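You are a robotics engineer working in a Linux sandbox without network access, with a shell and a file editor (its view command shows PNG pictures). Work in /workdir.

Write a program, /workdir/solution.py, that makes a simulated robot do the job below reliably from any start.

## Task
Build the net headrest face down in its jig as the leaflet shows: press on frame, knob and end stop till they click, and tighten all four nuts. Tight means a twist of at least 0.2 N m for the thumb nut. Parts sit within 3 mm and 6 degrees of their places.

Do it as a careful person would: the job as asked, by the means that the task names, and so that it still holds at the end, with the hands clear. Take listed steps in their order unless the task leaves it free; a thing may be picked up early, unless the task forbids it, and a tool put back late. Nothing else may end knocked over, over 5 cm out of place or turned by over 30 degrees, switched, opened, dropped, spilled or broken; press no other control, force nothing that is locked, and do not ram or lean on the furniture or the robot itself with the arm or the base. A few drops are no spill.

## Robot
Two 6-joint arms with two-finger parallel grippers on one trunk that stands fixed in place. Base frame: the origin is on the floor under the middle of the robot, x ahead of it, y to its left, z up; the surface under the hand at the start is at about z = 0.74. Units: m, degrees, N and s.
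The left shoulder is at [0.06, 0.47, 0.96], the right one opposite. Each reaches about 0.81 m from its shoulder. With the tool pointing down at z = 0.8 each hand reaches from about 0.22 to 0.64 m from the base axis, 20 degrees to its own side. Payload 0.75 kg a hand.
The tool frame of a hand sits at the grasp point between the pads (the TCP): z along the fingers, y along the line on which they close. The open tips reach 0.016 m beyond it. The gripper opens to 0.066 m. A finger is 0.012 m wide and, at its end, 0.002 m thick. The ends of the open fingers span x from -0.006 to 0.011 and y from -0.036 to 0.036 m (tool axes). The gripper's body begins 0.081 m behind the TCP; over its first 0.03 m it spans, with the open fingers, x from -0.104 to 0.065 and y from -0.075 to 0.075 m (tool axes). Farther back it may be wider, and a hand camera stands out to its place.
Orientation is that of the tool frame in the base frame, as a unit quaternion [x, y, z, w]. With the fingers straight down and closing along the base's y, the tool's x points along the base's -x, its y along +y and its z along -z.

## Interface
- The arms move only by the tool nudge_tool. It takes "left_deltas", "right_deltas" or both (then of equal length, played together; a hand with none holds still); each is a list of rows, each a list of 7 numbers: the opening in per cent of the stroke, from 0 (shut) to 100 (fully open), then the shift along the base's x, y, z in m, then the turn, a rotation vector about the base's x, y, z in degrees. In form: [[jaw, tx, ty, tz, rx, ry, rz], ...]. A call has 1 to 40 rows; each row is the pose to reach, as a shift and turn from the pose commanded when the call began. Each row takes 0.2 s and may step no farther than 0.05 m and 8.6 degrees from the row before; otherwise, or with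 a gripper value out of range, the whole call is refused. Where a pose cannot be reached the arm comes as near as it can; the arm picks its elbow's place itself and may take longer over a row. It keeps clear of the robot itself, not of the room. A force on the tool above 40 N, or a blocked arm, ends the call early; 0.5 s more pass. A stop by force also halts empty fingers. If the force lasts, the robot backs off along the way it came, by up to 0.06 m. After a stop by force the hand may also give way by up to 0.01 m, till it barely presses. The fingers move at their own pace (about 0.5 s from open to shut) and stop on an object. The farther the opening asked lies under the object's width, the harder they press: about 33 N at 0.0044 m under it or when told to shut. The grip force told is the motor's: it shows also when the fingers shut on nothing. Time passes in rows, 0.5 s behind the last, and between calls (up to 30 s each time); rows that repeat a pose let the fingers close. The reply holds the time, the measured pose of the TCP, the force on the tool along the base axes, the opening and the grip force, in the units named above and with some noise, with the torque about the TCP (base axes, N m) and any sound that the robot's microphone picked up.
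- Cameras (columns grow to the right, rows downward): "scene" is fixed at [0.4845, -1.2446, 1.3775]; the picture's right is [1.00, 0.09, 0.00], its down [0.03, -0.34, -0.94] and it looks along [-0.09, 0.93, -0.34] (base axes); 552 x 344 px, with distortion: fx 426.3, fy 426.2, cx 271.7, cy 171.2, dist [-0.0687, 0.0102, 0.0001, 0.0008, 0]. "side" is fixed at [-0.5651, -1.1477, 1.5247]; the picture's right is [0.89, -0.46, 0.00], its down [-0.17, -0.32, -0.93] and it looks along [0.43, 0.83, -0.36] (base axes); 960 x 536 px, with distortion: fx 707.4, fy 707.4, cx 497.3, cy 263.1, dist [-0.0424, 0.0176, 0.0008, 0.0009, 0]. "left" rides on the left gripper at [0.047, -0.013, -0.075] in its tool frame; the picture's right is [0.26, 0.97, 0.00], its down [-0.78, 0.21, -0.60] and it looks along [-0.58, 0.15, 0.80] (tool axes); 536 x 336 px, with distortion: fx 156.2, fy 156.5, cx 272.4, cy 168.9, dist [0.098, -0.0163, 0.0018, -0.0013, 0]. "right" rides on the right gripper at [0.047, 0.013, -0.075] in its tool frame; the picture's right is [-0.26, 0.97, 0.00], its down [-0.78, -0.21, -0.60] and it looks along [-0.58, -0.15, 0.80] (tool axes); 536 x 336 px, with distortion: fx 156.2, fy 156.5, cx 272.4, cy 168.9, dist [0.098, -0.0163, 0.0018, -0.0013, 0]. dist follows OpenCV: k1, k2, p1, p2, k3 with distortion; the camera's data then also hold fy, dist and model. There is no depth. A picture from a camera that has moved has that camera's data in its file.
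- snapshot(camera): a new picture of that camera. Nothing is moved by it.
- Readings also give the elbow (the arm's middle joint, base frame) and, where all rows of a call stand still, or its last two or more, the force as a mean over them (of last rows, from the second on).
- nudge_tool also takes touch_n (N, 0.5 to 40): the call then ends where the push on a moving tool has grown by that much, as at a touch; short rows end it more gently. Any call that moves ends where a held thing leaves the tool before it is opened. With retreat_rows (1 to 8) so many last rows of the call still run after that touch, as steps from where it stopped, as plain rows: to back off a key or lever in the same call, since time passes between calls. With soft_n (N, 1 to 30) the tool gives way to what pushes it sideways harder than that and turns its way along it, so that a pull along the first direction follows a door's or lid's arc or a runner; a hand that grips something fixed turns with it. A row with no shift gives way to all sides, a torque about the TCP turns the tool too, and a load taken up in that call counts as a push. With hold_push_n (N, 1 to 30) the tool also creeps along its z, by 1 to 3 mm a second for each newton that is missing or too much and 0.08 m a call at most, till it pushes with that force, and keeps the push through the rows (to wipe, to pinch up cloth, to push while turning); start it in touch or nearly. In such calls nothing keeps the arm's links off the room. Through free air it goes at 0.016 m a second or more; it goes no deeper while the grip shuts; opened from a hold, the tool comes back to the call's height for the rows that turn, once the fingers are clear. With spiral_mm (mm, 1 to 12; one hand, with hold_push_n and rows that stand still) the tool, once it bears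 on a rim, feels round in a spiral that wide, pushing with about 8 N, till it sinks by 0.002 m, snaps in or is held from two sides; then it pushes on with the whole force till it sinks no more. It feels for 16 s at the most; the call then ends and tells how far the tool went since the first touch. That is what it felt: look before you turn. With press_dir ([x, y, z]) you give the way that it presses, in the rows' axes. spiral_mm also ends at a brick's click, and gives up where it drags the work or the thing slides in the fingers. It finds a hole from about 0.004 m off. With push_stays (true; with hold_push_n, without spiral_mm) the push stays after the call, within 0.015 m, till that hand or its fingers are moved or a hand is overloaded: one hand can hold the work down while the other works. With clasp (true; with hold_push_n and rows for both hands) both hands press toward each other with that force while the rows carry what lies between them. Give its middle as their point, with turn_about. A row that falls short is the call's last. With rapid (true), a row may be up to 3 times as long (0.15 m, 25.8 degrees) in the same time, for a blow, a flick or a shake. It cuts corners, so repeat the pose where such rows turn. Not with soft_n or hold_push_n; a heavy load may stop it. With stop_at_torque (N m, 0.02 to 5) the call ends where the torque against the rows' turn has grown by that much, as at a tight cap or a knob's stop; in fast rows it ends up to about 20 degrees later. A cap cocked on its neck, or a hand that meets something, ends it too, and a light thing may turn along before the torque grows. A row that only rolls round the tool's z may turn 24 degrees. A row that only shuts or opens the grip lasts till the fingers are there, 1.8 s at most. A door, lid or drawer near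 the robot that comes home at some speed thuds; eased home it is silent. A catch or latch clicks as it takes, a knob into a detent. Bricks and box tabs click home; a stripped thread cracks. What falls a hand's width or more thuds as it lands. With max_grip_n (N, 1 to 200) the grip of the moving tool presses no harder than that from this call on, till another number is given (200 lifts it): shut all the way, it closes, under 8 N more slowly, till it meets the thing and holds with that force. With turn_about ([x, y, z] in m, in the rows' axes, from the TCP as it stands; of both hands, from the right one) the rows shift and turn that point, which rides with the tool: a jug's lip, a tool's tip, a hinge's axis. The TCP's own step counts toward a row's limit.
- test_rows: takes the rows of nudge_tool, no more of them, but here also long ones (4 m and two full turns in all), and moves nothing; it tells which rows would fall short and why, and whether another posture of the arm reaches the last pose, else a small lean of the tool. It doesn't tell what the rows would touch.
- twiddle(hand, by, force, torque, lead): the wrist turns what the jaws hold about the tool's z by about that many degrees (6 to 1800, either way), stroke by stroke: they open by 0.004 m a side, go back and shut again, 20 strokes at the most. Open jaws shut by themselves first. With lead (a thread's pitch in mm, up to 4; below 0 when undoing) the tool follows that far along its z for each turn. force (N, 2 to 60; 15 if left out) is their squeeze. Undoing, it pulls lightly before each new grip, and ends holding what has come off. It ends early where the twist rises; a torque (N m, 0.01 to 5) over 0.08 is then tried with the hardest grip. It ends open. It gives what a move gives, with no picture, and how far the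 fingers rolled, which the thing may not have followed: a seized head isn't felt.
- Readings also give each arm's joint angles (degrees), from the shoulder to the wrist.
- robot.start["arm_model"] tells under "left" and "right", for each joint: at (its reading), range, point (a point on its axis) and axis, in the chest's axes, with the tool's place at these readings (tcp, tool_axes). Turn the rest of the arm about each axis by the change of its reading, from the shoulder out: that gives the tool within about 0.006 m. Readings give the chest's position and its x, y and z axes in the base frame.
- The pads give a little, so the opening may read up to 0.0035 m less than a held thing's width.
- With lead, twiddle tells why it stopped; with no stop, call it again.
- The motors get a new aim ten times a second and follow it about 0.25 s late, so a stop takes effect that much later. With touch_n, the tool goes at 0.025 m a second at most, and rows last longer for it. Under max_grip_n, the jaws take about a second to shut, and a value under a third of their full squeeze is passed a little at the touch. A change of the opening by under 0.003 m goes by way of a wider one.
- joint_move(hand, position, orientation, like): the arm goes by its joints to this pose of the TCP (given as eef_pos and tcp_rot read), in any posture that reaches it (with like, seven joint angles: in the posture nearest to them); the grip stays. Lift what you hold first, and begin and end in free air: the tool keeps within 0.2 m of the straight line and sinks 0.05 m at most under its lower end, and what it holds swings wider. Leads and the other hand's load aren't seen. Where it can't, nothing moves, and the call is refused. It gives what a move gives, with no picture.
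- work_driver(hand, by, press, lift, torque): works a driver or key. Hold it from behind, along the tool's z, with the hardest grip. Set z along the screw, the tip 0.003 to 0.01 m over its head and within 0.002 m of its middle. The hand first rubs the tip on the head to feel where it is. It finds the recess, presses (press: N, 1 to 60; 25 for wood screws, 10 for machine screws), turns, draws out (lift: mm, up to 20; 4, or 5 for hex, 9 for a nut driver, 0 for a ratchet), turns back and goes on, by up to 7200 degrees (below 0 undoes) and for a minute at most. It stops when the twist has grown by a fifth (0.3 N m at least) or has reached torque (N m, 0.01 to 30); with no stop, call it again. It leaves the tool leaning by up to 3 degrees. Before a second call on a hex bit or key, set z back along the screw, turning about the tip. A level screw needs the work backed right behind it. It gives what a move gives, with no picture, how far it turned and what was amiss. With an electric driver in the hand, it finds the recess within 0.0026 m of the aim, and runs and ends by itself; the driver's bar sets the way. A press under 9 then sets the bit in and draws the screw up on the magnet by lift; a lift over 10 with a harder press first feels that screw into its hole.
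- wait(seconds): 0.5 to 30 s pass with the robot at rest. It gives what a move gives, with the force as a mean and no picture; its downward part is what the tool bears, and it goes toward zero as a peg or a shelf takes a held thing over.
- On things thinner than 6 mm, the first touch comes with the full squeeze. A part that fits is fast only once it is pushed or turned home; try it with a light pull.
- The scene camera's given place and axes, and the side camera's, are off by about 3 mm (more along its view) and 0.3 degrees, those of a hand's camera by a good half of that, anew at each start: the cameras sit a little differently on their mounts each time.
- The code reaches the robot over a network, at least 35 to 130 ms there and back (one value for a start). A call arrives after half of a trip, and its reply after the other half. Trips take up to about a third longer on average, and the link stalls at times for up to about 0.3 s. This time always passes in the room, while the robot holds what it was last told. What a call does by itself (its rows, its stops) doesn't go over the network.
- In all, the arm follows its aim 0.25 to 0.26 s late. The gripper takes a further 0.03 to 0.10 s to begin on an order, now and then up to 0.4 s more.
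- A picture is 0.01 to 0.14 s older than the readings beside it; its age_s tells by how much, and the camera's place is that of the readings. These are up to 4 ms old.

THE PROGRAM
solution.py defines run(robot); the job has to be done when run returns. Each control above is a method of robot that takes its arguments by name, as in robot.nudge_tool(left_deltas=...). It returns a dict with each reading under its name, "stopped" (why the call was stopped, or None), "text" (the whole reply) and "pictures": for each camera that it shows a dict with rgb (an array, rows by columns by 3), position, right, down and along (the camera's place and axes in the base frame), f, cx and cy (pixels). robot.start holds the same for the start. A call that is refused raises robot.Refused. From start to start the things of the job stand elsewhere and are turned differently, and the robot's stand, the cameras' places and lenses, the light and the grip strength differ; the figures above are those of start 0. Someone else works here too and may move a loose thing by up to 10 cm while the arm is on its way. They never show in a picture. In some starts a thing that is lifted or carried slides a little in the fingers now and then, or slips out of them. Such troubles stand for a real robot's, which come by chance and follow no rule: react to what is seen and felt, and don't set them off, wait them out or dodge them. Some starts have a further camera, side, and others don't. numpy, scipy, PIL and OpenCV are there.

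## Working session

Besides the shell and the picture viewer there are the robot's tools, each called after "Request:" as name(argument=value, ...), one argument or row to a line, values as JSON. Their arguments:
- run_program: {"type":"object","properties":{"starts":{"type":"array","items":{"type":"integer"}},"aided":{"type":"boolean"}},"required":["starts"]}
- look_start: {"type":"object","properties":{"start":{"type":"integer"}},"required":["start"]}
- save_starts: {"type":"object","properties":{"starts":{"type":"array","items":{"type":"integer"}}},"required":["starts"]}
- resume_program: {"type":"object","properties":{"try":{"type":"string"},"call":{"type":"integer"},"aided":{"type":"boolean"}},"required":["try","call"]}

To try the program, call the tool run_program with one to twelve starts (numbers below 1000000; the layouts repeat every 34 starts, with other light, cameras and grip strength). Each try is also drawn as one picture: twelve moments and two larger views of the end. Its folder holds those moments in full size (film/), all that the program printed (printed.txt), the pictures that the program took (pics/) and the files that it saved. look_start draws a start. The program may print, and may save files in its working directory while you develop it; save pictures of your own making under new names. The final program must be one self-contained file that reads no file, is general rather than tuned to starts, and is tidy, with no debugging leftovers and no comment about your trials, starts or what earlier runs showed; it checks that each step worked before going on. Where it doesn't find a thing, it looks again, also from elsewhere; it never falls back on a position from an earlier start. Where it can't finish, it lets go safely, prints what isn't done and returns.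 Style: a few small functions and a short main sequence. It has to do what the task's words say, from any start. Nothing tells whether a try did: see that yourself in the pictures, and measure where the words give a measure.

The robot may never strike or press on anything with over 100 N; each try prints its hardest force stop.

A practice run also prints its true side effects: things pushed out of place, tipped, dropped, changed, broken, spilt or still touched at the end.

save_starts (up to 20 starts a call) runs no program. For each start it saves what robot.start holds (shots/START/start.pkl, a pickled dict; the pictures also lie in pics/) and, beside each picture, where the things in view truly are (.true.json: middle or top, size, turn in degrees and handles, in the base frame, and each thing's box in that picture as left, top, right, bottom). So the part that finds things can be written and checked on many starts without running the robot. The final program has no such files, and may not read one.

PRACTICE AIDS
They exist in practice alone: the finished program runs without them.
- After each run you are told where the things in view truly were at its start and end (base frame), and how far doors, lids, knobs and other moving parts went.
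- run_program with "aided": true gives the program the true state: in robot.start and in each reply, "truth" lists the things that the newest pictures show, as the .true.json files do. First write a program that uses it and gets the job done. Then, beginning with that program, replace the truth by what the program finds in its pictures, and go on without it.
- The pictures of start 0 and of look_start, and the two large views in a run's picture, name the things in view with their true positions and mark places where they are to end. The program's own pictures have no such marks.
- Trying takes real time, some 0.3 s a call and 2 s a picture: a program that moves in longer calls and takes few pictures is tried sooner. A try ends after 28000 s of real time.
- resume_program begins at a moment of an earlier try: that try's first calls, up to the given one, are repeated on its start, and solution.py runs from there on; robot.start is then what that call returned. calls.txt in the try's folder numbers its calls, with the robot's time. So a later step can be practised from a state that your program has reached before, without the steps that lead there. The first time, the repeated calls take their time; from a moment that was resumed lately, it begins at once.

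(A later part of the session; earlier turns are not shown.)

```bash
cd /workdir/dev/src; cat a_geometry.py b_parts.py c_vision.py
```

```text
"""Builds the net headrest in its jig with two arms and their hand cameras.

Lengths are in millimetres and angles in degrees; poses are 4 x 4 matrices in the jig's frame: origin on the table
under the middle of the net panel's place, x away from the robot, z up.
"""
import functools
import itertools

import cv2
import numpy as np
from scipy.spatial import ConvexHull
from scipy.spatial.transform import Rotation

cv2.setNumThreads(1)

TABLE = 740.0


# ---------------------------------------------------------------- poses

def shift(x=0.0, y=0.0, z=0.0):
    pose = np.zeros(np.broadcast(x, y, z).shape + (4, 4)) + np.eye(4)
    pose[..., 0, 3], pose[..., 1, 3], pose[..., 2, 3] = x, y, z
    return pose


def turn(axis, degrees):
    i, j = {"x": (1, 2), "y": (2, 0), "z": (0, 1)}[axis]
    pose = np.zeros(np.shape(degrees) + (4, 4)) + np.eye(4)
    pose[..., i, i] = pose[..., j, j] = np.cos(np.radians(degrees))
    pose[..., j, i] = np.sin(np.radians(degrees))
    pose[..., i, j] = -pose[..., j, i]
    return pose


def from_twist(twist):
    pose = shift(*twist[:3])
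    pose[:3, :3] = cv2.Rodrigues(np.radians(np.asarray(twist[3:], float)))[0]
    return pose


def to_twist(pose):
    return np.r_[pose[:3, 3], Rotation.from_matrix(pose[:3, :3]).as_rotvec(degrees=True)]


def inv(pose):
    return np.linalg.inv(pose)


def apply(pose, points):
    origin = pose[:3, 3] if pose.ndim == 2 else pose[..., None, :3, 3]
    return np.asarray(points, float) @ np.swapaxes(pose[..., :3, :3], -1, -2) + origin


def unit(vectors):
    return vectors / (np.linalg.norm(vectors, axis=-1, keepdims=True) + 1e-9)


def yaw_of(pose):
    return np.degrees(np.arctan2(-pose[0, 1], pose[1, 1]))


def wrap(degrees):
    return (degrees + 180) % 360 - 180


# ---------------------------------------------------------------- shapes

def outline(x, y, dx, dy, radius):
    """Corners of a rounded rectangle, anticlockwise."""
    steps = int(np.ceil(2 * np.sqrt(radius))) + 1
    corners = []
    for k, (sx, sy) in enumerate(((1, 1), (-1, 1), (-1, -1), (1, -1))):
        angles = np.radians(90 * k + np.linspace(0, 90, steps))
        corners.append(np.c_[x + sx * (dx / 2 - radius) + radius * np.cos(angles),
                             y + sy * (dy / 2 - radius) + radius * np.sin(angles)])
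    corners = np.vstack(corners)
    return corners[np.linalg.norm(corners - np.roll(corners, 1, 0), axis=1) > 0.1]


def outline_distance(points, x, y, dx, dy, radius):
    u = np.abs(points[..., 0] - x) - (dx / 2 - radius)
    v = np.abs(points[..., 1] - y) - (dy / 2 - radius)
    return np.hypot(np.maximum(u, 0), np.maximum(v, 0)) + np.minimum(np.maximum(u, v), 0) - radius


def edge_samples(start, end, first, second, paint):
    """Rows of point, direction, the two faces' normals, length and paint along edges."""
    length = np.linalg.norm(end - start, axis=1)
    count = np.ceil(length / 1.713).astype(int)
    share = np.concatenate([(np.arange(n) + 0.5) / n for n in count])[:, None]
    k = np.repeat(np.arange(len(count)), count)
    return np.c_[start[k] + (end - start)[k] * share, unit(end - start)[k], first[k], second[k],
                 length[k] / count[k], np.full(len(k), paint)]


def swept_edges(corners, profile, paint):
    sides = unit(np.roll(corners, -1, 0) - corners) @ [[0, -1], [1, 0]]
    mitre = sides + np.roll(sides, 1, 0)
    mitre /= (mitre * sides).sum(1, keepdims=True)
    rings = [np.c_[corners - inset * mitre, np.full(len(corners), z)] for z, inset in profile]
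    up = np.tile([0.0, 0.0, 1.0], (len(corners), 1))
    walls = [unit(np.c_[sides * (z1 - z0), up[:, 2] * (i1 - i0)])
             for (z0, i0), (z1, i1) in zip(profile, profile[1:])]
    faces = [np.c_[0.03 * sides, -up[:, 2]]] + walls + [up]
    edges = [(ring, np.roll(ring, -1, 0), faces[k], faces[k + 1]) for k, ring in enumerate(rings)]
    edges += [(rings[k], rings[k + 1], np.roll(wall, 1, 0), wall) for k, wall in enumerate(walls)]
    return edge_samples(*(np.vstack(column) for column in zip(*edges)), paint)


class Solid:
    """A rounded rectangle (x, y, dx, dy, radius), less its holes, swept through (z, inset) levels."""

    def __init__(self, paint, rect, levels, holes=(), frame=None):
        self.paint, self.rect, self.holes = paint, rect, holes
        self.profile = np.array([level if np.ndim(level) else (level, 0) for level in levels], float)
        self.frame = np.eye(4) if frame is None else frame
        self.back = inv(self.frame)
        x, y, dx, dy, _ = rect
        self.low = np.array([x - dx / 2, y - dy / 2, self.profile[0, 0]])
        self.high = np.array([x + dx / 2, y + dy / 2, self.profile[-1, 0]])

    def edges(self):
        bore = [(self.low[2], 0), (self.high[2], 0)]
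        rows = [swept_edges(outline(*self.rect), self.profile, self.paint)]
        rows += [swept_edges(outline(*hole)[::-1], bore, self.paint) for hole in self.holes]
        rows = np.vstack(rows)
        return moved_edges(self.frame, rows[self.own_distance(rows[:, :3]) < 0.3])

    def own_distance(self, points):
        z = points[..., 2]
        side = outline_distance(points, *self.rect) + np.interp(z, *self.profile.T)
        for hole in self.holes:
            side = np.maximum(side, -outline_distance(points, *hole))
        return np.maximum(side, np.maximum(self.low[2] - z, z - self.high[2]))

    def distance(self, points):
        return self.own_distance(apply(self.back, points))

    def hides(self, points, eye):
        points = apply(self.back, points)
        rays = apply(self.back, eye) - points + 1e-9
        a, b = (self.low - points) / rays, (self.high - points) / rays
        enter, leave = np.minimum(a, b).max(1).clip(0), np.maximum(a, b).min(1).clip(None, 1)
        hidden = enter < leave
        if hidden.any():
            along = enter[hidden, None] + (leave - enter)[hidden, None] * np.linspace(0.05, 0.95, 9)
            inside = self.own_distance(points[hidden, None] + rays[hidden, None] * along[..., None])
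            hidden[hidden] = inside.min(1) < -0.2
        return hidden


class Hull(Solid):
    """The convex hull of some corners."""

    def __init__(self, paint, corners):
        self.paint, self.corners, self.back = paint, np.array(corners, float), np.eye(4)
        self.hull = ConvexHull(self.corners)
        self.low, self.high = self.corners.min(0), self.corners.max(0)

    def edges(self):
        normals = self.hull.equations[:, :3]
        pairs = [(*np.delete(self.hull.simplices[a], k), a, b)
                 for (a, k), b in np.ndenumerate(self.hull.neighbors)
                 if a < b and normals[a] @ normals[b] < 0.995]
        start, end, a, b = np.array(pairs).T
        return edge_samples(self.corners[start], self.corners[end], normals[a], normals[b], self.paint)

    def own_distance(self, points):
        return (points @ self.hull.equations[:, :3].T + self.hull.equations[:, 3]).max(-1)


def moved_edges(pose, rows):
    rows = rows.copy()
    rows[:, :12] = (rows[:, :12].reshape(-1, 3) @ pose[:3, :3].T).reshape(-1, 12)
    rows[:, :3] += pose[:3, 3]
    return rows


class Shape:
    """A union of solids, with the edges that can show in a picture."""

    def __init__(self, *solids):
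        self.solids = solids
        self.edges = np.vstack([self.open_edges(solid) for solid in solids])
        self.low, self.high = self.edges[:, :3].min(0), self.edges[:, :3].max(0)

    def open_edges(self, solid):
        rows = solid.edges()
        for other in self.solids:
            if other is not solid:
                point, a, b = rows[:, :3], rows[:, 6:9], rows[:, 9:12]
                beside, across, beyond = (other.distance(point + i * a + j * b) < 0
                                          for i, j in ((0.4, -0.3), (-0.3, 0.4), (0.3, 0.3)))
                buried = (other.distance(point) < -0.3) | (beside & across) | ((beside | across) & ~beyond)
                rows = rows[~buried]
        return rows

    def distance(self, points):
        return np.min([solid.distance(points) for solid in self.solids], axis=0)

    def hides(self, points, eye):
        rays = eye - points + 1e-9
        a, b = (self.low - points) / rays, (self.high - points) / rays
        near = np.minimum(a, b).max(1).clip(0) < np.maximum(a, b).min(1)
        if near.any():
            near[near] = np.any([solid.hides(points[near], eye) for solid in self.solids], axis=0)
        return near


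# ---------------------------------------------------------------- the kit

# How a solid's side and top differ from what lies behind them in a picture.
WOOD, DARK, LIGHT, BLUE, RED, SHADED, WHITE, GREY, YELLOW, ANY, UNSEEN = range(11)
WARMER, YELLOWER, BLUER, REDDER = (1, 0, -1), (0.8, 0.4, -0.9), (-1, 0, 1), (1, -0.5, -0.5)
LIGHTER, DARKER, EITHER = (0.33,) * 3, (-0.33,) * 3, (0, 0, 0)
TINTS = np.array([(WARMER, WARMER), (DARKER, DARKER), (LIGHTER, LIGHTER), (BLUER, BLUER), (REDDER, REDDER),
                  (DARKER, LIGHTER), (EITHER, LIGHTER), (DARKER, EITHER), (YELLOWER, YELLOWER),
                  (EITHER, EITHER), (EITHER, EITHER)])

BOTH = (-1, 1)
ACROSS = turn("x", 90)
HALF_TURN, ROUND = (0, 180), tuple(range(0, 360, 20))


def disc(x, y, diameter):
    return x, y, diameter, diameter, diameter / 2


def mark(paint, rect, z):
    return Solid(paint, rect, (z - 0.05,))


def stud(x, y, foot, top):
    return Solid(ANY, disc(x, y, 5.6), (foot, top - 1.5, (top, 1)))


class Kind:
    """A kind of part, as it stands in the headrest, with its origin in the middle of its underside.

    grips are (x, y, height of the fingertips, top of the gripped faces, direction of closing, width, cost);
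    twins are the turns that leave the part looking the same; rest is how it lies on the table.
    """

    def __init__(self, name, solids, grips, twins=(0,), count=1, rest=np.eye(4)):
        self.name, self.shape, self.grips = name, Shape(*solids), np.array(grips, float)
        self.twins, self.count, self.rest = twins, count, rest
        self.middle, points = (self.shape.low + self.shape.high) / 2, self.shape.edges[:, :3]
        points = points[np.unique(np.rint(points / 14), axis=0, return_index=True)[1]]
        self.balls = np.c_[points, np.full(len(points), 3.0)]


JIG = Kind("jig",
           [Solid(WOOD, (0, 0, 155.2, 295.3, 8), (0, 9.6)),
            Solid(WOOD, (-124.75, 0, 129.5, 129.3, 8), (0, 9.6)),
            Solid(GREY, (-149.8, 0, 39.6, 103.7, 3), (9.6, 55.8)),
            *[Solid(WHITE, (65.9 * i, 70 * j, 9.1, 29.1, 3), (9.6, 16.6, (18.3, 1.3))) for i in BOTH for j in BOTH],
            *[Solid(WHITE, (0, 135.9 * j, 29.1, 9.1, 3), (9.6, 16.6, (18.3, 1.3))) for j in BOTH],
            *[Solid(ANY, disc(-149.8, 38 * j, 7.7), (55.8, 61.7, (64.5, 1.5))) for j in BOTH]], [])

PANEL = Kind("net panel",
             [Solid(DARK, (0, 0, 120, 260, 35.5), (0, 16), [(0, 0, 89.4, 229.3, 22.5)]),
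              Solid(UNSEEN, (0, 0, 100, 240, 26), (-0.5, 3)),
              *[Solid(SHADED, disc(0, 122.2 * j, 6.5), (16, 21.3, (23.3, 1))) for j in BOTH],
              *[Solid(LIGHT, (-27.1, 83.5 * j, 35.6, 3.5, 0), (11, 13)) for j in BOTH],
              *[Solid(LIGHT, (-11.05, 75.4 * j, 3.5, 16.2, 0), (11, 13)) for j in BOTH]],
             [(52.4 * i, y, 5, 16, 90, 15.3, abs(y) / 12) for i in BOTH for y in (-40, -20, 0, 20, 40)]
             + [(x, 122.3 * j, 10.5, 16, 0, 15.3, 12) for j in BOTH for x in (-12, 12)])
CUSHION = Kind("cushion", [Solid(YELLOW, (0, 0, 28, 160, 4.2), (0, 18.1, (22, 3.9)))],
               [(0, y, 8, 18.5, 90, 28, abs(y) / 30) for y in (-50, -25, 0, 25, 50)], HALF_TURN)
FRAME = Kind("frame",
             [Solid(DARK, (0, 0, 123.2, 263.5, 38), (0, 14.3), [(18, 0, 52.3, 225, 18.4)]),
              *[Solid(SHADED, (x, y, dx + 5, dy + 5, 0), (14.3, 22.4), [(x, y, dx, dy, 0)])
                for x, y, dx, dy in ((-42.1, 40.2, 25.2, 17.2), (-42.1, -40.2, 25.2, 17.2), (-21.3, 0, 15.2, 25.2))],
              *[Solid(SHADED, disc(-42.1, 64.3 * j, 17.4), (14.3, 31.7)) for j in BOTH],
              *[stud(-42.1, 64.3 * j, 31.7, 58) for j in BOTH]],
             [(-34.9, y, 3, 14.3, 90, 53.5, abs(y) / 12) for y in (-50, -25, 0, 25, 50)]
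             + [(-21.3, 0, 15.8, 22.4, 0, 30.2, 5)])
TILT_PAWL = Kind("tilt pawl", [Solid(RED, (0, 0, 14, 24, 1.8), (0, 13.4))],
                 [(0, 0, 5, 13, 0, 24, 0), (0, 0, 5, 13, 90, 14, 0.3)], HALF_TURN)
LINER = Kind("liner", [Solid(WHITE, (0, 7.8, 24, 15.6, 0), (-7.9, 7.9), [disc(0, 16, 12)], ACROSS)],
             [(0, 0, 5.5, 15.6, 90, 24, 0), (0, 0, 4.5, 11, 0, 16, 1.5)], HALF_TURN, 2)
SADDLE = Kind("saddle",
              [Solid(DARK, (0, 0, 43.8, 108, 6), (0, 8)),
               *[Solid(DARK, (0, y * j, 43.8, 24, radius), (8, top)) for j in BOTH
                 for y, radius, top in ((42, 6, 36), (34.6, 0, 36), (20.3, 0, 20))],
               *[stud(0, 40 * j, 36, 61) for j in BOTH]],
              [(0, y * j, z, top, 90, 44, cost) for j in BOTH for y, z, top, cost in ((15, 8, 20, 0), (31, 21, 36, 0.7))],
              HALF_TURN)
LIFT_PAWL = Kind("lift pawl",
                 [Solid(BLUE, (0, 0, 60, 15.9, 0), (0, 11.3)),
                  *[Solid(BLUE, (30.55 * i, 0, 13.9, 25.8, 2.8), (0, 11.3)) for i in BOTH]],
                 [(0, 0, 5, 11.3, 0, 16, 1)] + [(31 * i, 0, 2.5, 11.3, 0, 26, 0) for i in BOTH], HALF_TURN)
POST = Kind("post",
            [Solid(ANY, (-95.5, 0, 195, 44, 5), (30, 44.2, (46, 1.8))),
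             Solid(ANY, disc(0, 12, 11.6), (-50, 50), frame=ACROSS),
             Solid(DARK, disc(0, 12, 24), (-22, 22), frame=ACROSS),
             Hull(ANY, [(x, 22 * j, z) for j in BOTH for x, z in ((2, 44), (8, 12), (-10, 13), (-35, 30), (-35, 44))]),
             *[Solid(SHADED, disc(x, 0, 8), (46, 52, (54, 1))) for x in (-50, -178)],
             *[mark(LIGHT, (x, 0, 1.8, 32, 0), 46) for x in (-65, -115, -165)]],
            [(x, 0, 32.5, 44.5, 0, 44, abs(x + 72) / 12) for x in (-72, -62, -50)],
            rest=shift(z=12) @ turn("y", -8.9) @ shift(z=-12))
CLAMP = Kind("clamp", [Solid(ANY, (0, 0, 26, 45, 5), (0, 11, (13, 2))), mark(DARK, disc(0, 12, 6.8), 13)],
             [(0, 7, 2.5, 11.5, 90, 26, 0), (0, 0, 2.5, 11.5, 0, 45, 1)], count=2)
COVER = Kind("cover",
             [Solid(DARK, (0, 0, 44.2, 108, 6), (0, 9.2, (11.9, 2.7))),
              *[mark(DARK, disc(0, 40 * j, 7), 11.9) for j in BOTH]],
             [(0, y, 2.5, 9.5, 90, 44, abs(y) / 25) for y in (-25, 0, 25)], HALF_TURN)
NUT = Kind("thumb nut",
           [Solid(BLUE, disc(0, 0, 25.1), ((0, 2), 3, 12.5, (14, 1.5))), mark(WOOD, disc(0, 0, 9.8), 14)],
           [(0, 0, 3.5, 12.5, 0, 26, 0)], ROUND, 4)
END_STOP = Kind("end stop", [Solid(RED, disc(0, 0, 22), (0, 12.3, (13.8, 1.5)))],
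                [(0, 0, 3.5, 12.3, 0, 22, 0)], ROUND)
KNOB = Kind("knob", [Solid(ANY, disc(0, 0, 19.5), (0, 20)), Solid(ANY, disc(0, 0, 27.5), (20, 25.8, (28, 2.2)))],
            [(0, 0, 17, 25.8, 0, 28, 0)], ROUND)
KINDS = (PANEL, FRAME, POST, SADDLE, COVER, CUSHION, LIFT_PAWL, TILT_PAWL, END_STOP, NUT, CLAMP, KNOB, LINER)

# Room to keep out of: round the leaflet (jig frame) and the robot's own stand (base frame).
LEAFLET = Shape(Hull(UNSEEN, [(x + back, y, z) for x, y in ((105, -225), (125, 0), (105, 225))
                              for back, z in ((0, 0), (80, 250), (250, 0), (250, 250))]))
STAND = Shape(Solid(UNSEEN, (0, 0, 350, 1500, 0), (700, 840)))

# One finger and its knuckle in the tool's frame, with y counted from the fingertip's inner face.
FINGER = np.array([(8.9, 0, 16), (0, 0, 16), (9, 1.2, 16), (0, 1.2, 16),
                   (21, 4, -40), (20.7, 24.5, -40), (-19, 4.5, -45), (-19, 25, -45)])
KNUCKLE = np.array([(x, y, z) for y in (5, 33) for x, z in
                    ((22, -39), (28.5, -48), (29.5, -54), (20, -66), (-19, -45), (-19, -85), (10, -85))])
PAD, TIPS = (1.5, 0, 12.0), np.array([(-5.5, 0, 16), (9.5, 0, 16)])


def gripper_balls(opening):
    """Balls (x, y, z, radius) that fill the fingers and the hand."""
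    balls = [(x, y, -96, 15) for x in (-8, 10) for y in range(-60, 61, 20)]
    balls += [(54, 12, -84, 13), (54, -12, -84, 13), (35, 0, -94, 13), (-82, 0, -112, 27), (-50, 0, -120, 25),
              (0, 0, -125, 32), (0, 0, -160, 30), (0, 0, -200, 35)]
    for back in (0.8, 4, 8, 13, 19, 26, 35, 45, 56, 70, 86):
        inner, outer = min(0.08 * back, 5), min(1.5 + 0.45 * back, 33)
        radius = (outer - inner) / 2
        low, high = np.clip(-0.5 - 0.31 * back, -19, -5.5) + radius, min(9 + 0.24 * back, 29) - radius
        balls += [(x, j * (opening / 2 + inner + radius), 16 - back, radius)
                  for x in np.linspace(low, high, 3) for j in BOTH]
    return np.array(balls, float)


# ---------------------------------------------------------------- pictures

class View:
    """A hand camera's picture, the camera's pose and the pixels that the fingers leave free."""

    def __init__(self, picture, pose):
        self.rgb = np.asarray(picture["rgb"], np.float32)
        self.focal = np.array([picture["f"], picture.get("fy", picture["f"])])
        self.centre = np.array([picture["cx"], picture["cy"]])
        self.lens = np.array(picture.get("dist", np.zeros(5)), float)
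        self.pose = pose
        self.free = np.zeros(self.rgb.shape[:2], np.uint8)
        self.free[4:-3, 3:-3] = 1

    def project(self, points):
        seen = apply(inv(self.pose), points)
        depth = np.maximum(seen[..., 2], 1e-3)
        x, y = seen[..., 0] / depth, seen[..., 1] / depth
        r2 = np.minimum(x * x + y * y, 5.0)
        k1, k2, p1, p2 = self.lens[:4]
        gain = 1 + k1 * r2 + k2 * r2 * r2 + 2 * (p1 * y + p2 * x).clip(-0.02, 0.02)
        return np.stack([x * gain + p2 * r2, y * gain + p1 * r2], -1).clip(-9, 9) * self.focal + self.centre

    def colours(self, pixels):
        return cv2.remap(self.rgb, pixels.astype(np.float32), None, cv2.INTER_LINEAR,
                         borderMode=cv2.BORDER_REPLICATE)

    def shows(self, pixels):
        rows, columns = self.free.shape
        pixels = np.rint(pixels).astype(int)
        return self.free[pixels[..., 1].clip(0, rows - 1), pixels[..., 0].clip(0, columns - 1)] > 0

    def cover(self, points, margin=5):
        polygon = cv2.convexHull(np.rint(self.project(points)).astype(np.int32))
        cv2.fillConvexPoly(self.free, polygon, 0)
        cv2.polylines(self.free, [polygon], True, 0, margin)

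    def outlines(self, bodies, others=()):
        """The edge samples of (shape, pose) bodies that should show in this picture."""
        eye, rows = self.pose[:3, 3], []
        for shape, pose in bodies:
            rays = unit(apply(inv(pose), eye) - shape.edges[:, :3])
            first, second = (rays * shape.edges[:, 6:9]).sum(1), (rays * shape.edges[:, 9:12]).sum(1)
            lighter = (shape.edges[:, 6:9] - shape.edges[:, 9:12]) @ pose[2, :3]
            crease = (first > 0.15) & (second > 0.15) & (np.abs(lighter) > 0.55)
            edges = shape.edges.copy()
            edges[crease & (lighter > 0), 6:9] *= -1
            edges[crease & (lighter < 0), 9:12] *= -1
            edges[crease, 13] = LIGHT
            edges[first < 0, 6:12] = np.roll(edges[first < 0, 6:12], 3, axis=1)
            rows.append(moved_edges(pose, edges[((first * second < 0) | crease) & (shape.edges[:, 13] != UNSEEN)]))
        rows = np.vstack(rows)
        rows = rows[self.shows(self.project(rows[:, :3]))]
        for shape, pose in [*bodies, *others]:
            back = inv(pose)
            rows = rows[~shape.hides(apply(back, rows[:, :3]), apply(back, eye))]
        return rows


class Edges:
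    """What a picture shows across each sample of an expected outline."""

    def __init__(self, view, rows, reach):
        self.view, self.points, self.reach = view, rows[:, :3], reach
        self.pixels = view.project(self.points)
        along = view.project(self.points + 0.1 * rows[:, 3:6]) - self.pixels
        outward = view.project(self.points + 0.1 * (rows[:, 6:9] + rows[:, 9:12])) - self.pixels
        self.weight = np.minimum(np.linalg.norm(along, axis=1) * 10 * rows[:, 12] / 3, 1)
        along = unit(along)
        self.normal = along @ [[0, -1], [1, 0]]
        self.normal *= np.sign((self.normal * outward).sum(1, keepdims=True))
        steps = np.arange(-reach - 2, reach + 3)
        line = self.pixels[:, None] + steps[:, None] * self.normal[:, None]
        colour = sum(view.colours(line + k * along[:, None]) for k in (-1, 0, 1)) / 3
        change = colour[:, 2:] - colour[:, :-2]
        slope = np.linalg.norm(change, axis=2)
        before, here, after = slope[:, :-2], slope[:, 1:-1], slope[:, 2:]
        peak = (here > before) & (here >= after) & view.shows(line[:, 2:-2])
        self.offset = steps[2:-2] + peak * 0.5 * (after - before) / (np.abs(2 * here - before - after) + 1e-6)
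        relative = (change / (colour[:, 2:] + colour[:, :-2] + 30))[:, 1:-1]
        tint = TINTS[rows[:, 13].astype(int), (rows[:, 8] > 0.5).astype(int)]
        contrast = np.where(tint.any(1, keepdims=True), -(relative * tint[:, None]).sum(2),
                            np.abs(relative).max(2)).clip(0)
        self.strength = peak * contrast ** 2 / (cv2.dilate(peak * contrast, np.ones((1, 7))) ** 2 + 0.03 ** 2)
        self.inside = colour[:, reach]

    def jacobian(self, pivot):
        local = apply(inv(pivot), self.points)
        moved = np.stack([apply(pivot @ from_twist(0.02 * step), local) for step in np.eye(6)])
        return ((self.view.project(moved) - self.pixels) * self.normal).sum(2).T / 0.02

    def match(self, expected, blur):
        """For each sample, how well an edge lies near the expected offset, and where."""
        votes = self.strength * np.exp(-0.5 * ((self.offset - expected[:, None]) / blur) ** 2)
        total = votes.sum(1)
        return total, (votes * self.offset).sum(1) / (total + 1e-9)

    def best_guess(self, jacobian, spread):
        guesses = GUESSES @ spread.T
        response = cv2.GaussianBlur(self.strength, (11, 1), 1 + self.reach / 12) * (2.5 + self.reach / 5)
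        response = np.pad(np.minimum(response, 1), ((0, 0), (1, 1)))
        some = slice(None, None, 1 + len(response) // 300)
        index = (jacobian[some] @ guesses.T + self.reach + 1.5).clip(0, 2 * self.reach + 2).astype(int)
        score = self.weight[some] @ np.take_along_axis(response[some], index, 1) / self.weight[some].sum()
        return guesses[np.argmax(score - 0.004 * (GUESSES ** 2).sum(1))]


GUESSES = np.random.default_rng(0).normal(size=(1500, 6)) * np.linspace(0, 1.1, 1500)[:, None] ** 0.5


def fit(view, bodies, pivot, doubt, others=(), reach=8):
    """Moves bodies together, by about doubt round pivot, till their outlines lie on the picture's edges.

    Returns the move, the share of the outlines that was found, and the information gained at pivot.
    """
    doubt = np.diag(np.square(doubt)) if np.ndim(doubt) == 1 else doubt
    prior, twist, move = inv(doubt), np.zeros(6), np.eye(4)
    for stage, blurs in enumerate(((1 + reach / 6,) * 3 + (1.5, 1.5), (1.5, 1.2, 1, 0.8), (0.8, 0.7, 0.7))):
        rows = view.outlines([(shape, move @ pose) for shape, pose in bodies], others)
        if len(rows) < 6:
            return np.eye(4), 0.0, np.zeros((6, 6))
        edges = Edges(view, rows, (reach, min(reach, 5), 3)[stage])
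        jacobian = edges.jacobian(move @ pivot)
        step = np.zeros(6) if stage else edges.best_guess(jacobian, np.linalg.cholesky(doubt))
        for blur in blurs:
            found, offset = edges.match(jacobian @ step, blur)
            weight = edges.weight * found / (found + 0.2) / blur ** 2
            weight /= 1 + weight.sum() / 300
            information = jacobian.T @ (jacobian * weight[:, None])
            step = np.linalg.solve(information + prior, jacobian.T @ (weight * offset) - prior @ twist)
        twist = to_twist(from_twist(twist) @ from_twist(step))
        move = pivot @ from_twist(twist) @ inv(pivot)
    return move, np.average(np.minimum(found, 1), weights=edges.weight + 1e-9), information
```

```bash
cd /workdir/dev/src; cat d_kinematics.py e_arm.py f_plan.py
```

```text
# ---------------------------------------------------------------- kinematics

SHOULDERS = {"left": shift(60, 470, 960), "right": shift(60, -470, 960)}
SENSES = {"left": np.array([-1, 1, 1, -1, 1, -1]), "right": np.ones(6)}
MOUNTS = {"left": from_twist([47.14, -12.52, -75, -31.18, -24.0, 72.39]),
          "right": from_twist([47.14, 12.52, -75, -25.7, -33.41, 100.83])}
ELBOW, FOREARM, TOOL = (59.55, 0, 300.0), 300.0, 199.8
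AXES = (2, 1, 1, 2, 1, 2)
LOWEST, HIGHEST = np.array([-120, -60, 25, -140, 12, -172]), np.array([120, 68, 160, 140, 122, 172])


def links(hand, joints):
    """The poses of the six links; the last is the tool's."""
    steps = (SHOULDERS[hand], np.eye(4), shift(*ELBOW), shift(z=FOREARM), np.eye(4), shift(z=TOOL))
    pose, poses = np.eye(4), []
    for step, axis, angle in zip(steps, AXES, joints):
        pose = pose @ step @ turn("xyz"[axis], angle)
        poses.append(pose)
    return np.array(poses)


def joints_for(hand, tools):
    """Joint angles for tool poses in the base frame; beyond its reach the arm is stretched toward them."""
    x, y, z = np.moveaxis(tools[..., :3, 3] - TOOL * tools[..., :3, 2] - SHOULDERS[hand][:3, 3], -1, 0)
    upper, crank = np.linalg.norm(ELBOW), np.arctan2(ELBOW[0], ELBOW[2])
    bend = np.arccos(np.clip((x * x + y * y + z * z - upper ** 2 - FOREARM ** 2) / (2 * upper * FOREARM), -1, 1))
    lean = np.arctan2(np.hypot(x, y), z) - np.arctan2(FOREARM * np.sin(bend), upper + FOREARM * np.cos(bend))
    arm = np.degrees([np.arctan2(y, x), lean - crank, bend + crank])
    rest = turn("y", -arm[1] - arm[2]) @ turn("z", -arm[0]) @ tools
    wrist = np.degrees([np.arctan2(rest[..., 1, 2], rest[..., 0, 2]), np.arccos(rest[..., 2, 2].clip(-1, 1)),
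                        np.arctan2(rest[..., 2, 1], -rest[..., 2, 0])])
    return np.stack([*arm, *wrist], -1)


def joint_room(joints):
    """How far the joints are from the nearest end of their useful ranges."""
    return np.minimum(joints - LOWEST, HIGHEST - joints).min(-1)


def turn_slopes(poses, axes, frame):
    """How frame moves, in its own axes, for a degree round an axis of each pose."""
    seen = inv(frame) @ poses
    axes = seen[range(len(axes)), :3, axes]
    return np.c_[np.radians(np.cross(seen[:, :3, 3], axes)), axes].T


def weight_torques(poses):
    """Roughly the torque, in N m, that the arm's weight puts on each joint."""
    torques = np.zeros(6)
    for mass, link, centre in ((0.8, 1, (20, 0, 200)), (0.75, 2, (0, 0, 190)), (1.0, 5, (5, 0, -110))):
        lever = apply(poses[link], centre) - poses[:, :3, 3]
        axes = poses[range(6), :3, AXES]
        torques[:link + 1] += (0.0098 * mass * (lever[:, 0] * axes[:, 1] - lever[:, 1] * axes[:, 0]))[:link + 1]
    return torques


class Calibration:
    """The jig's place and each arm's joint offsets, sag and camera seat, from sightings of the jig."""

    ARM_GUESS = np.r_[np.zeros(6), 0, 0.03, 0.1, 0.2, 0, 0, np.zeros(6)]
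    ARM_SPREAD = np.r_[1, 1, 0.7, 3, 2, 3, 0.01, 0.08, 0.1, 0.3, 0.3, 0.01, 1.2, 1.2, 1.2, 0.2, 0.2, 0.2]
    PLAY = np.array([0.3, 0.3, 0.3, 0.06, 0.06, 0.06])
    SLOTS = {"left": slice(3, 21), "right": slice(21, 39)}

    def __init__(self):
        self.guess = np.r_[0, 0, 0, self.ARM_GUESS, self.ARM_GUESS]
        self.spread = np.r_[30, 30, 0.1, self.ARM_SPREAD, self.ARM_SPREAD]
        self.values, self.covariance = self.guess.copy(), np.diag(self.spread ** 2)
        self.sightings = []

    def jig(self):
        return shift(*self.values[:2], TABLE) @ turn("z", self.values[2])

    def deviation(self, hand, joints):
        values = self.values[self.SLOTS[hand]]
        return values[:6] + values[6:12] * weight_torques(links(hand, joints))

    def tool(self, hand, joints):
        return inv(self.jig()) @ links(hand, joints + self.deviation(hand, joints))[-1]

    def joints(self, hand, tool):
        joints = joints_for(hand, self.jig() @ tool)
        return joints - self.deviation(hand, joints - self.deviation(hand, joints))

    def room(self, hand, tools):
        return joint_room(joints_for(hand, self.jig() @ tools) - self.values[self.SLOTS[hand]][:6])

    def mount(self, hand):
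        return MOUNTS[hand] @ from_twist(self.values[self.SLOTS[hand]][12:])

    def camera(self, hand, joints):
        """The camera's pose, and how it moves against the jig with each of the values."""
        poses = links(hand, joints + self.deviation(hand, joints))
        camera = poses[-1] @ self.mount(hand)
        turns = turn_slopes(np.vstack([poses, [self.jig()]]), AXES + (2,), camera)
        slopes = np.zeros((6, len(self.values)))
        slopes[:3, :2], slopes[:, 2] = -camera[:2, :3].T, -turns[:, 6]
        slopes[:, self.SLOTS[hand]] = np.c_[turns[:, :6], turns[:, :6] * weight_torques(poses), np.eye(6)]
        return inv(self.jig()) @ camera, slopes

    def doubt(self, hand, joints):
        """Covariance of the camera's pose against the jig."""
        slopes = self.camera(hand, joints)[1]
        return slopes @ self.covariance @ slopes.T + np.diag(self.PLAY ** 2)

    def learn(self, hand, joints, camera, information):
        weight = inv(inv(information + 1e-6 * np.eye(6)) + np.diag(self.PLAY ** 2))
        self.sightings.append((hand, joints, camera, weight))
        for _ in range(3 if len(self.sightings) < 12 else 1):
            matrix, vector = np.diag(self.spread ** -2), (self.guess - self.values) / self.spread ** 2
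            for hand, joints, seen, weight in self.sightings:
                camera, slopes = self.camera(hand, joints)
                error = to_twist(inv(camera) @ seen)
                pull = slopes.T @ weight / (1 + error @ weight @ error / 20)
                matrix, vector = matrix + pull @ slopes, vector + pull @ error
            self.covariance = inv(matrix)
            self.values = self.values + self.covariance @ vector


# ---------------------------------------------------------------- arms

STROKE = 66.3
PARKED = np.array([0.0, -35, 125, 0, 80, 0])


def told_camera(picture):
    pose = shift(*np.multiply(picture["position"], 1000))
    pose[:3, :3] = np.transpose([picture["right"], picture["down"], picture["along"]])
    return pose


def offset(start, end):
    """The shift and the turn, along fixed axes, that lead from one pose to another."""
    return np.r_[(end - start)[:3, 3], to_twist(end @ inv(start))[3:]]


def between(start, end, shares):
    way = offset(start, end)
    poses = np.array([from_twist(share * way) @ start for share in shares])
    poses[:, :3, 3] = start[:3, 3] + np.outer(shares, way[:3])
    return poses


def steps_to(start, end, length, angle=8.0):
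    way = offset(start, end)
    count = 1 + int(max(np.linalg.norm(way[:3]) / length, np.linalg.norm(way[3:]) / angle))
    return between(start, end, np.arange(1, count + 1) / count)


class Arm:
    """An arm whose commands lead its soft joints by their sag and friction."""

    SAG = np.array([(0.015, -0.09, -0.145, 0.01, -0.035, 0), (0, -0.125, -0.07, -0.1, -0.23, 0)])
    FRICTION = np.array([(0.135, 0.17, 0.415, 0.14, 0.185, 0.095), (0, 0.075, -0.01, 0, -0.05, 0)])

    def __init__(self, robot, hand, calibration):
        self.robot, self.hand, self.calibration = robot, hand, calibration
        self.held, self.grip, self.jaws, self.trim = None, None, STROKE, np.zeros(6)
        self.read(robot.start)
        camera, tool = told_camera(self.picture()), links(hand, self.joints)[-1]
        self.camera_shift = shift(*(tool @ MOUNTS[hand] - camera)[:3, 3])
        self.camera_seat = inv(self.camera_shift @ camera) @ tool
        self.take_aim()

    def read(self, reply):
        joints = np.delete(reply[f"{self.hand}_joint angles"], 2) * SENSES[self.hand]
        told = shift(*np.multiply(reply[f"{self.hand}_eef_pos"], 1000))
        told[:3, :3] = Rotation.from_quat(reply[f"{self.hand}_tcp_rot"]).as_matrix()
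        poses = links(self.hand, joints)
        slopes = turn_slopes(poses, AXES, poses[-1])
        self.set_joints(joints + np.linalg.solve(slopes.T @ slopes + np.eye(6),
                                                 slopes.T @ to_twist(inv(poses[-1]) @ told)))
        self.opening, self.reply = 1000 * reply[f"{self.hand}_width"], reply

    def set_joints(self, joints):
        self.joints = joints
        if self.held:
            self.held.pose = self.tool() @ inv(self.grip)

    def tool(self):
        return self.calibration.tool(self.hand, self.joints)

    def picture(self):
        return self.robot.snapshot(camera=self.hand)["pictures"][self.hand]

    def view(self):
        picture = self.picture()
        self.set_joints(joints_for(self.hand, self.camera_shift @ told_camera(picture) @ self.camera_seat))
        view = View(picture, self.tool() @ self.calibration.mount(self.hand))
        for points, side in itertools.product((FINGER, KNUCKLE), BOTH):
            view.cover(apply(self.tool(), (points + [0, self.opening / 2, 0]) * [1, side, 1]))
        return view

    def command(self, joints, sense):
        """The pose to ask for so that the joints, turning in the given senses, come to these angles."""
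        torques = weight_torques(links(self.hand, joints))
        lead = self.SAG[0] + self.SAG[1] * torques + sense * (self.FRICTION[0] + self.FRICTION[1] * abs(torques))
        joints = joints + lead + self.trim
        return links(self.hand, joints.clip(LOWEST - [0, 0, 8, 9, 5, 2.5], HIGHEST + [0, 1.5, 9, 9, 3.5, 2.5]))[-1]

    def take_aim(self):
        """Makes the commanded pose a known one, without going anywhere."""
        self.aim = self.command(self.joints, 0)
        self.read(self.robot.joint_move(
            hand=self.hand, position=(self.aim[:3, 3] / 1000).tolist(), like=self.reply[f"{self.hand}_joint angles"],
            orientation=Rotation.from_matrix(self.aim[:3, :3]).as_quat().tolist()))

    def send(self, aims, **options):
        aims = np.vstack([steps_to(a, b, 49, 8.5) for a, b in zip([self.aim, *aims], aims)])
        for first in range(0, len(aims), 40):
            rows = [[min(100 * self.jaws / STROKE, 100), *offset(self.aim, aim) / [1000, 1000, 1000, 1, 1, 1]]
                    for aim in aims[first:first + 40]]
            self.read(self.robot.nudge_tool(**{f"{self.hand}_deltas": np.array(rows).tolist()}, **options))
            self.aim = aims[first + len(rows) - 1]
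            if self.reply["stopped"] or "out of reach" in self.reply["text"]:
                self.take_aim()
                return False
        return True

    def follow(self, path, learn=False):
        """Runs through joint postures, easing in to the last; learn trims later commands by what it is missed by."""
        sense, aims = np.zeros(6), [self.aim]
        for before, joints in zip([self.joints, *path], path):
            sense = (sense + (joints - before) / 0.06).clip(-1, 1)
            aims.append(self.command(joints, sense))
        arrived = self.send([*aims[1:-1], *between(*aims[-2:], (0.55, 0.87, 1, 1))])
        if arrived and learn:
            self.trim += 0.4 * (path[-1] - self.joints).clip(-1.5, 1.5)
        return arrived

    def glide(self, *tools, step=12.0, learn=False):
        """Moves the tool along straight lines, by step in each row."""
        poses = np.vstack([steps_to(a, b, step, 6) for a, b in zip([self.tool(), *tools], tools)])
        return self.follow([self.calibration.joints(self.hand, pose) for pose in poses], learn)

    def press(self, force, rows=5, **options):
        still = [[min(100 * self.jaws / STROKE, 100), 0, 0, 0, 0, 0, 0]] * rows
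        self.read(self.robot.nudge_tool(**{f"{self.hand}_deltas": still}, hold_push_n=force, press_dir=[0, 0, -1],
                                        **options))

    def set_jaws(self, opening):
        self.jaws = opening
        self.send([self.command(self.joints, 0)] * 3)


# ---------------------------------------------------------------- planning

TILTS, ROLLS = np.arange(-56, 57, 8.0), (-14, -8, 0, 8, 14)
SPARES = ((20, 0), (11, 0.7))
DETOUR = 3.0


def clearance(poses, balls, bodies, enough=10.0):
    """For each pose of the balls, their least distance from the bodies and the table, up to enough."""
    centres = apply(poses, balls[:, :3])
    radii = np.broadcast_to(balls[:, 3], centres.shape[:-1])
    gaps = np.minimum(centres[..., 2] - radii, enough)
    corners = list(itertools.product(*zip(centres.reshape(-1, 3).min(0), centres.reshape(-1, 3).max(0))))
    for shape, pose in bodies:
        box, margin = apply(inv(pose), corners), radii.max() + enough
        if (box.min(0) < shape.high + margin).all() and (box.max(0) > shape.low - margin).all():
            local = apply(inv(pose), centres)
            near = np.maximum(shape.low - local, local - shape.high).max(-1) - radii < gaps
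            gaps[near] = np.minimum(gaps[near], shape.distance(local[near]) - radii[near])
    return gaps.min(-1)


def padded_gripper(opening):
    """The gripper's balls, with more room to spare the farther they are from the fingertips."""
    balls = gripper_balls(opening)
    balls[:, 3] += (16 - balls[:, 2]).clip(0, 100) * 0.05
    return balls


def grip_pose(x, y, z, top, yaw, width, roll):
    """The tool's poses on a part for all the tilts, with the lowest corner of the fingertips at the height z."""
    opening = width * np.cos(np.radians(roll)) + (top - z) * np.sin(np.radians(abs(roll)))
    lean = turn("x", roll) @ turn("y", 180 - TILTS) @ inv(shift(*PAD))
    tips = apply(lean, TIPS - [0, np.sign(roll) * opening / 2, 0])
    aside = -np.sign(roll) * width / 2 - tips[..., 1].mean(-1)
    return shift(x, y) @ turn("z", yaw) @ shift(0, aside, z - tips[..., 2].min(-1)) @ lean, opening


@functools.cache
def grips_of(kind):
    """The tool poses, openings and costs of all the ways to hold a kind of part."""
    poses, openings, costs = [], [], []
    flips, rolls = (0,) if 180 in kind.twins else HALF_TURN, (0,) if kind.twins == ROUND else ROLLS
    for (x, y, z, top, yaw, width, cost), flip, roll in itertools.product(kind.grips, flips, rolls):
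        if top - z - width * np.tan(np.radians(abs(roll))) > 2:
            grips, opening = grip_pose(x, y, z, top, yaw + flip, width, roll)
            fits = clearance(shift(z=100) @ grips, padded_gripper(opening + 12), [(kind.shape, shift(z=100))]) > 0
            leaning = ((TILTS + 8) / 30) ** 2 + (TILTS.clip(16) / 16 - 1) ** 2 / 2 + abs(roll) / 2
            poses += list(grips[fits])
            openings += [opening] * fits.sum()
            costs += list(cost + leaning[fits])
    return np.array(poses), np.array(openings), np.array(costs)


def reach_costs(cell, hand, tools):
    room = np.minimum(*(cell.calibration.room(hand, shift(z=z) @ tools) for z in (-3, 30)))
    return np.where(room > 0, 1.5 * (1 - room / 15).clip(0) ** 2, np.inf)


def grip_costs(cell, hand, part, pose, spare, lowest=0.0):
    """For each twin and grip, what it costs to come down on a part at pose with jaws that are wider by spare."""
    grips, widths, _ = grips_of(part.kind)
    tools = (pose @ turn("z", part.kind.twins))[:, None] @ grips
    costs = reach_costs(cell, hand, tools)
    for width in set(widths):
        some = np.isfinite(costs) & (widths == width)
        if some.any():
            gap = clearance(shift(z=[lowest, lowest + 12, 32]) @ tools[some][:, None],
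                            padded_gripper(min(width + spare, STROKE)), cell.obstacles(part), 4).min(-1)
            costs[some] += np.where(gap > 0, 1.5 * (1 - gap / 4) ** 2, np.inf)
    return costs


class Plan:
    """A way for one hand to take a part from one pose to another."""

    def __init__(self, cell, hand, part, start, goal, sunk=0.0):
        grips, widths, costs = grips_of(part.kind)
        take = np.array([grip_costs(cell, hand, part, start, spare) + extra for spare, extra in SPARES])
        put = grip_costs(cell, hand, part, goal, 6, sunk)
        self.take_costs, self.put_costs = costs + take.min((0, 1)), costs + put.min(0)
        k = np.argmin(self.take_costs + put.min(0))
        spare, twin = np.unravel_index(take[..., k].argmin(), take.shape[:2])
        self.hand, self.part, self.cost = hand, part, self.take_costs[k] + put[:, k].min()
        self.grip, self.width, self.opening = grips[k], widths[k], min(widths[k] + SPARES[spare][0], STROKE)
        self.start = start @ turn("z", part.kind.twins[twin])
        self.goal = goal @ turn("z", part.kind.twins[put[:, k].argmin()])


def cheapest(plans):
    return min(plans, key=lambda plan: plan.cost)


def plan_carry(cell, *what):
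    return cheapest(Plan(cell, hand, *what) for hand in SHOULDERS)


def free_spots(kind, bodies):
    """Poses on the table where a kind of part has room, and how much it has."""
    x, y = np.mgrid[-400:300:5, -700:700:5]
    points = np.stack([np.dstack([x, y, np.full(x.shape, z)]) for z in (3, 25)])
    gaps = np.min([shape.distance(apply(inv(pose), points)).min(0) for shape, pose in bodies], axis=0)
    gaps = np.minimum(gaps, np.minimum(x + 303, 580 - np.abs(y)))
    yaws = np.arange(0, 360 / len(kind.twins), 22.5)
    spots = shift(*np.mgrid[-270:100:15, -480:481:20])[..., None, :, :] @ turn("z", yaws)
    spots = spots.reshape(-1, 4, 4) @ shift(*-kind.middle[:2]) @ kind.rest
    cells = np.rint((apply(spots, kind.balls[:, :3])[..., :2] + [400, 700]) / 5).astype(int)
    room = gaps[cells[..., 0], cells[..., 1]].min(1)
    return spots[room > 12], room[room > 12]


def spot_costs(cell, hand, kind, spots, costs):
    """Roughly what it costs to reach each spot with one of the grips that cost least elsewhere."""
    some = np.argsort(costs)[:2 + 16 // len(kind.twins)]
    some = some[np.isfinite(costs[some])]
    tools = spots[:, None, None] @ (turn("z", kind.twins)[:, None] @ grips_of(kind)[0][some])
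    return np.min(reach_costs(cell, hand, tools) + costs[some], axis=(1, 2), initial=np.inf)


def plan_route(cell, part, goal, sunk):
    """One carry that brings a part to its goal, or two with a change of grip on the table between them."""
    plans = [Plan(cell, hand, part, part.pose, goal, sunk) for hand in SHOULDERS]
    route, cost = [cheapest(plans)], cheapest(plans).cost - DETOUR
    if cost < min(plan.put_costs.min() for plan in plans):
        return route
    spots, room = free_spots(part.kind, cell.obstacles(part))
    some = np.random.default_rng(0).permutation(len(spots))[:2000]
    spots, cramped = spots[some], (1 - room[some] / 35).clip(0) * 2
    first = np.min([spot_costs(cell, plan.hand, part.kind, spots, plan.take_costs) for plan in plans], axis=0)
    second = np.min([spot_costs(cell, plan.hand, part.kind, spots, plan.put_costs) for plan in plans], axis=0)
    guesses = first / 3 + second + cramped
    for k in np.argsort(guesses)[:8]:
        if guesses[k] + 0.5 < cost:
            legs = [plan_carry(cell, part, part.pose, spots[k]), plan_carry(cell, part, spots[k], goal, sunk)]
            if legs[0].cost / 3 + legs[1].cost + cramped[k] < cost:
                route, cost = legs, legs[0].cost / 3 + legs[1].cost + cramped[k]
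    return route


def plan_path(cell, arm, goal):
    """Joint postures that lead the arm, and what it holds, to the goal posture with room to spare."""
    calibration, hand = cell.calibration, arm.hand
    balls = padded_gripper(max(arm.opening, arm.jaws))
    if arm.held:
        own = arm.held.kind.balls
        balls = np.vstack([balls, np.c_[apply(inv(arm.grip), own[:, :3]), own[:, 3]]])
    ends, bodies = [calibration.tool(hand, joints) for joints in (arm.joints, goal)], cell.obstacles(arm.held)
    lowest = [(apply(tool, balls[:, :3])[:, 2] - balls[:, 3]).min() for tool in ends]
    best, best_gap = None, -np.inf
    for height, fold in ((40, 0), (85, 0), (115, 0), (145, 0), (115, 12), (145, 12), (145, 25), (145, 40)):
        up, down = ([calibration.joints(hand, shift(z=lift) @ tool).clip(LOWEST, HIGHEST)
                     for lift in np.linspace(0, height - low, 2 + int(height - low) // 35)[1:]] if low < height else []
                    for tool, low in zip(ends, lowest))
        first, last = [arm.joints, *up][-1], [goal, *down][-1]
        turned = np.abs(last - first)
        shares = np.linspace(0, 1, 3 + int(max(turned[:3].max() / 4, turned.max() / 8, fold / 4)))[1:, None]
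        swing = first + shares * (last - first) + np.sin(np.pi * shares) * fold * np.array([0, -1, 1.2, 0, -0.2, 0])
        swing = swing.clip(LOWEST, HIGHEST)
        gaps = clearance(np.array([calibration.tool(hand, joints) for joints in (first, *swing)]), balls, bodies, 20)
        gap = gaps[1:-1].min() - gaps[[0, -1]].min().clip(12)
        if gap > best_gap + 1:
            best, best_gap = [*up, *swing[:-1], *down[::-1], goal], gap
        if gap > -1:
            break
    return best
```

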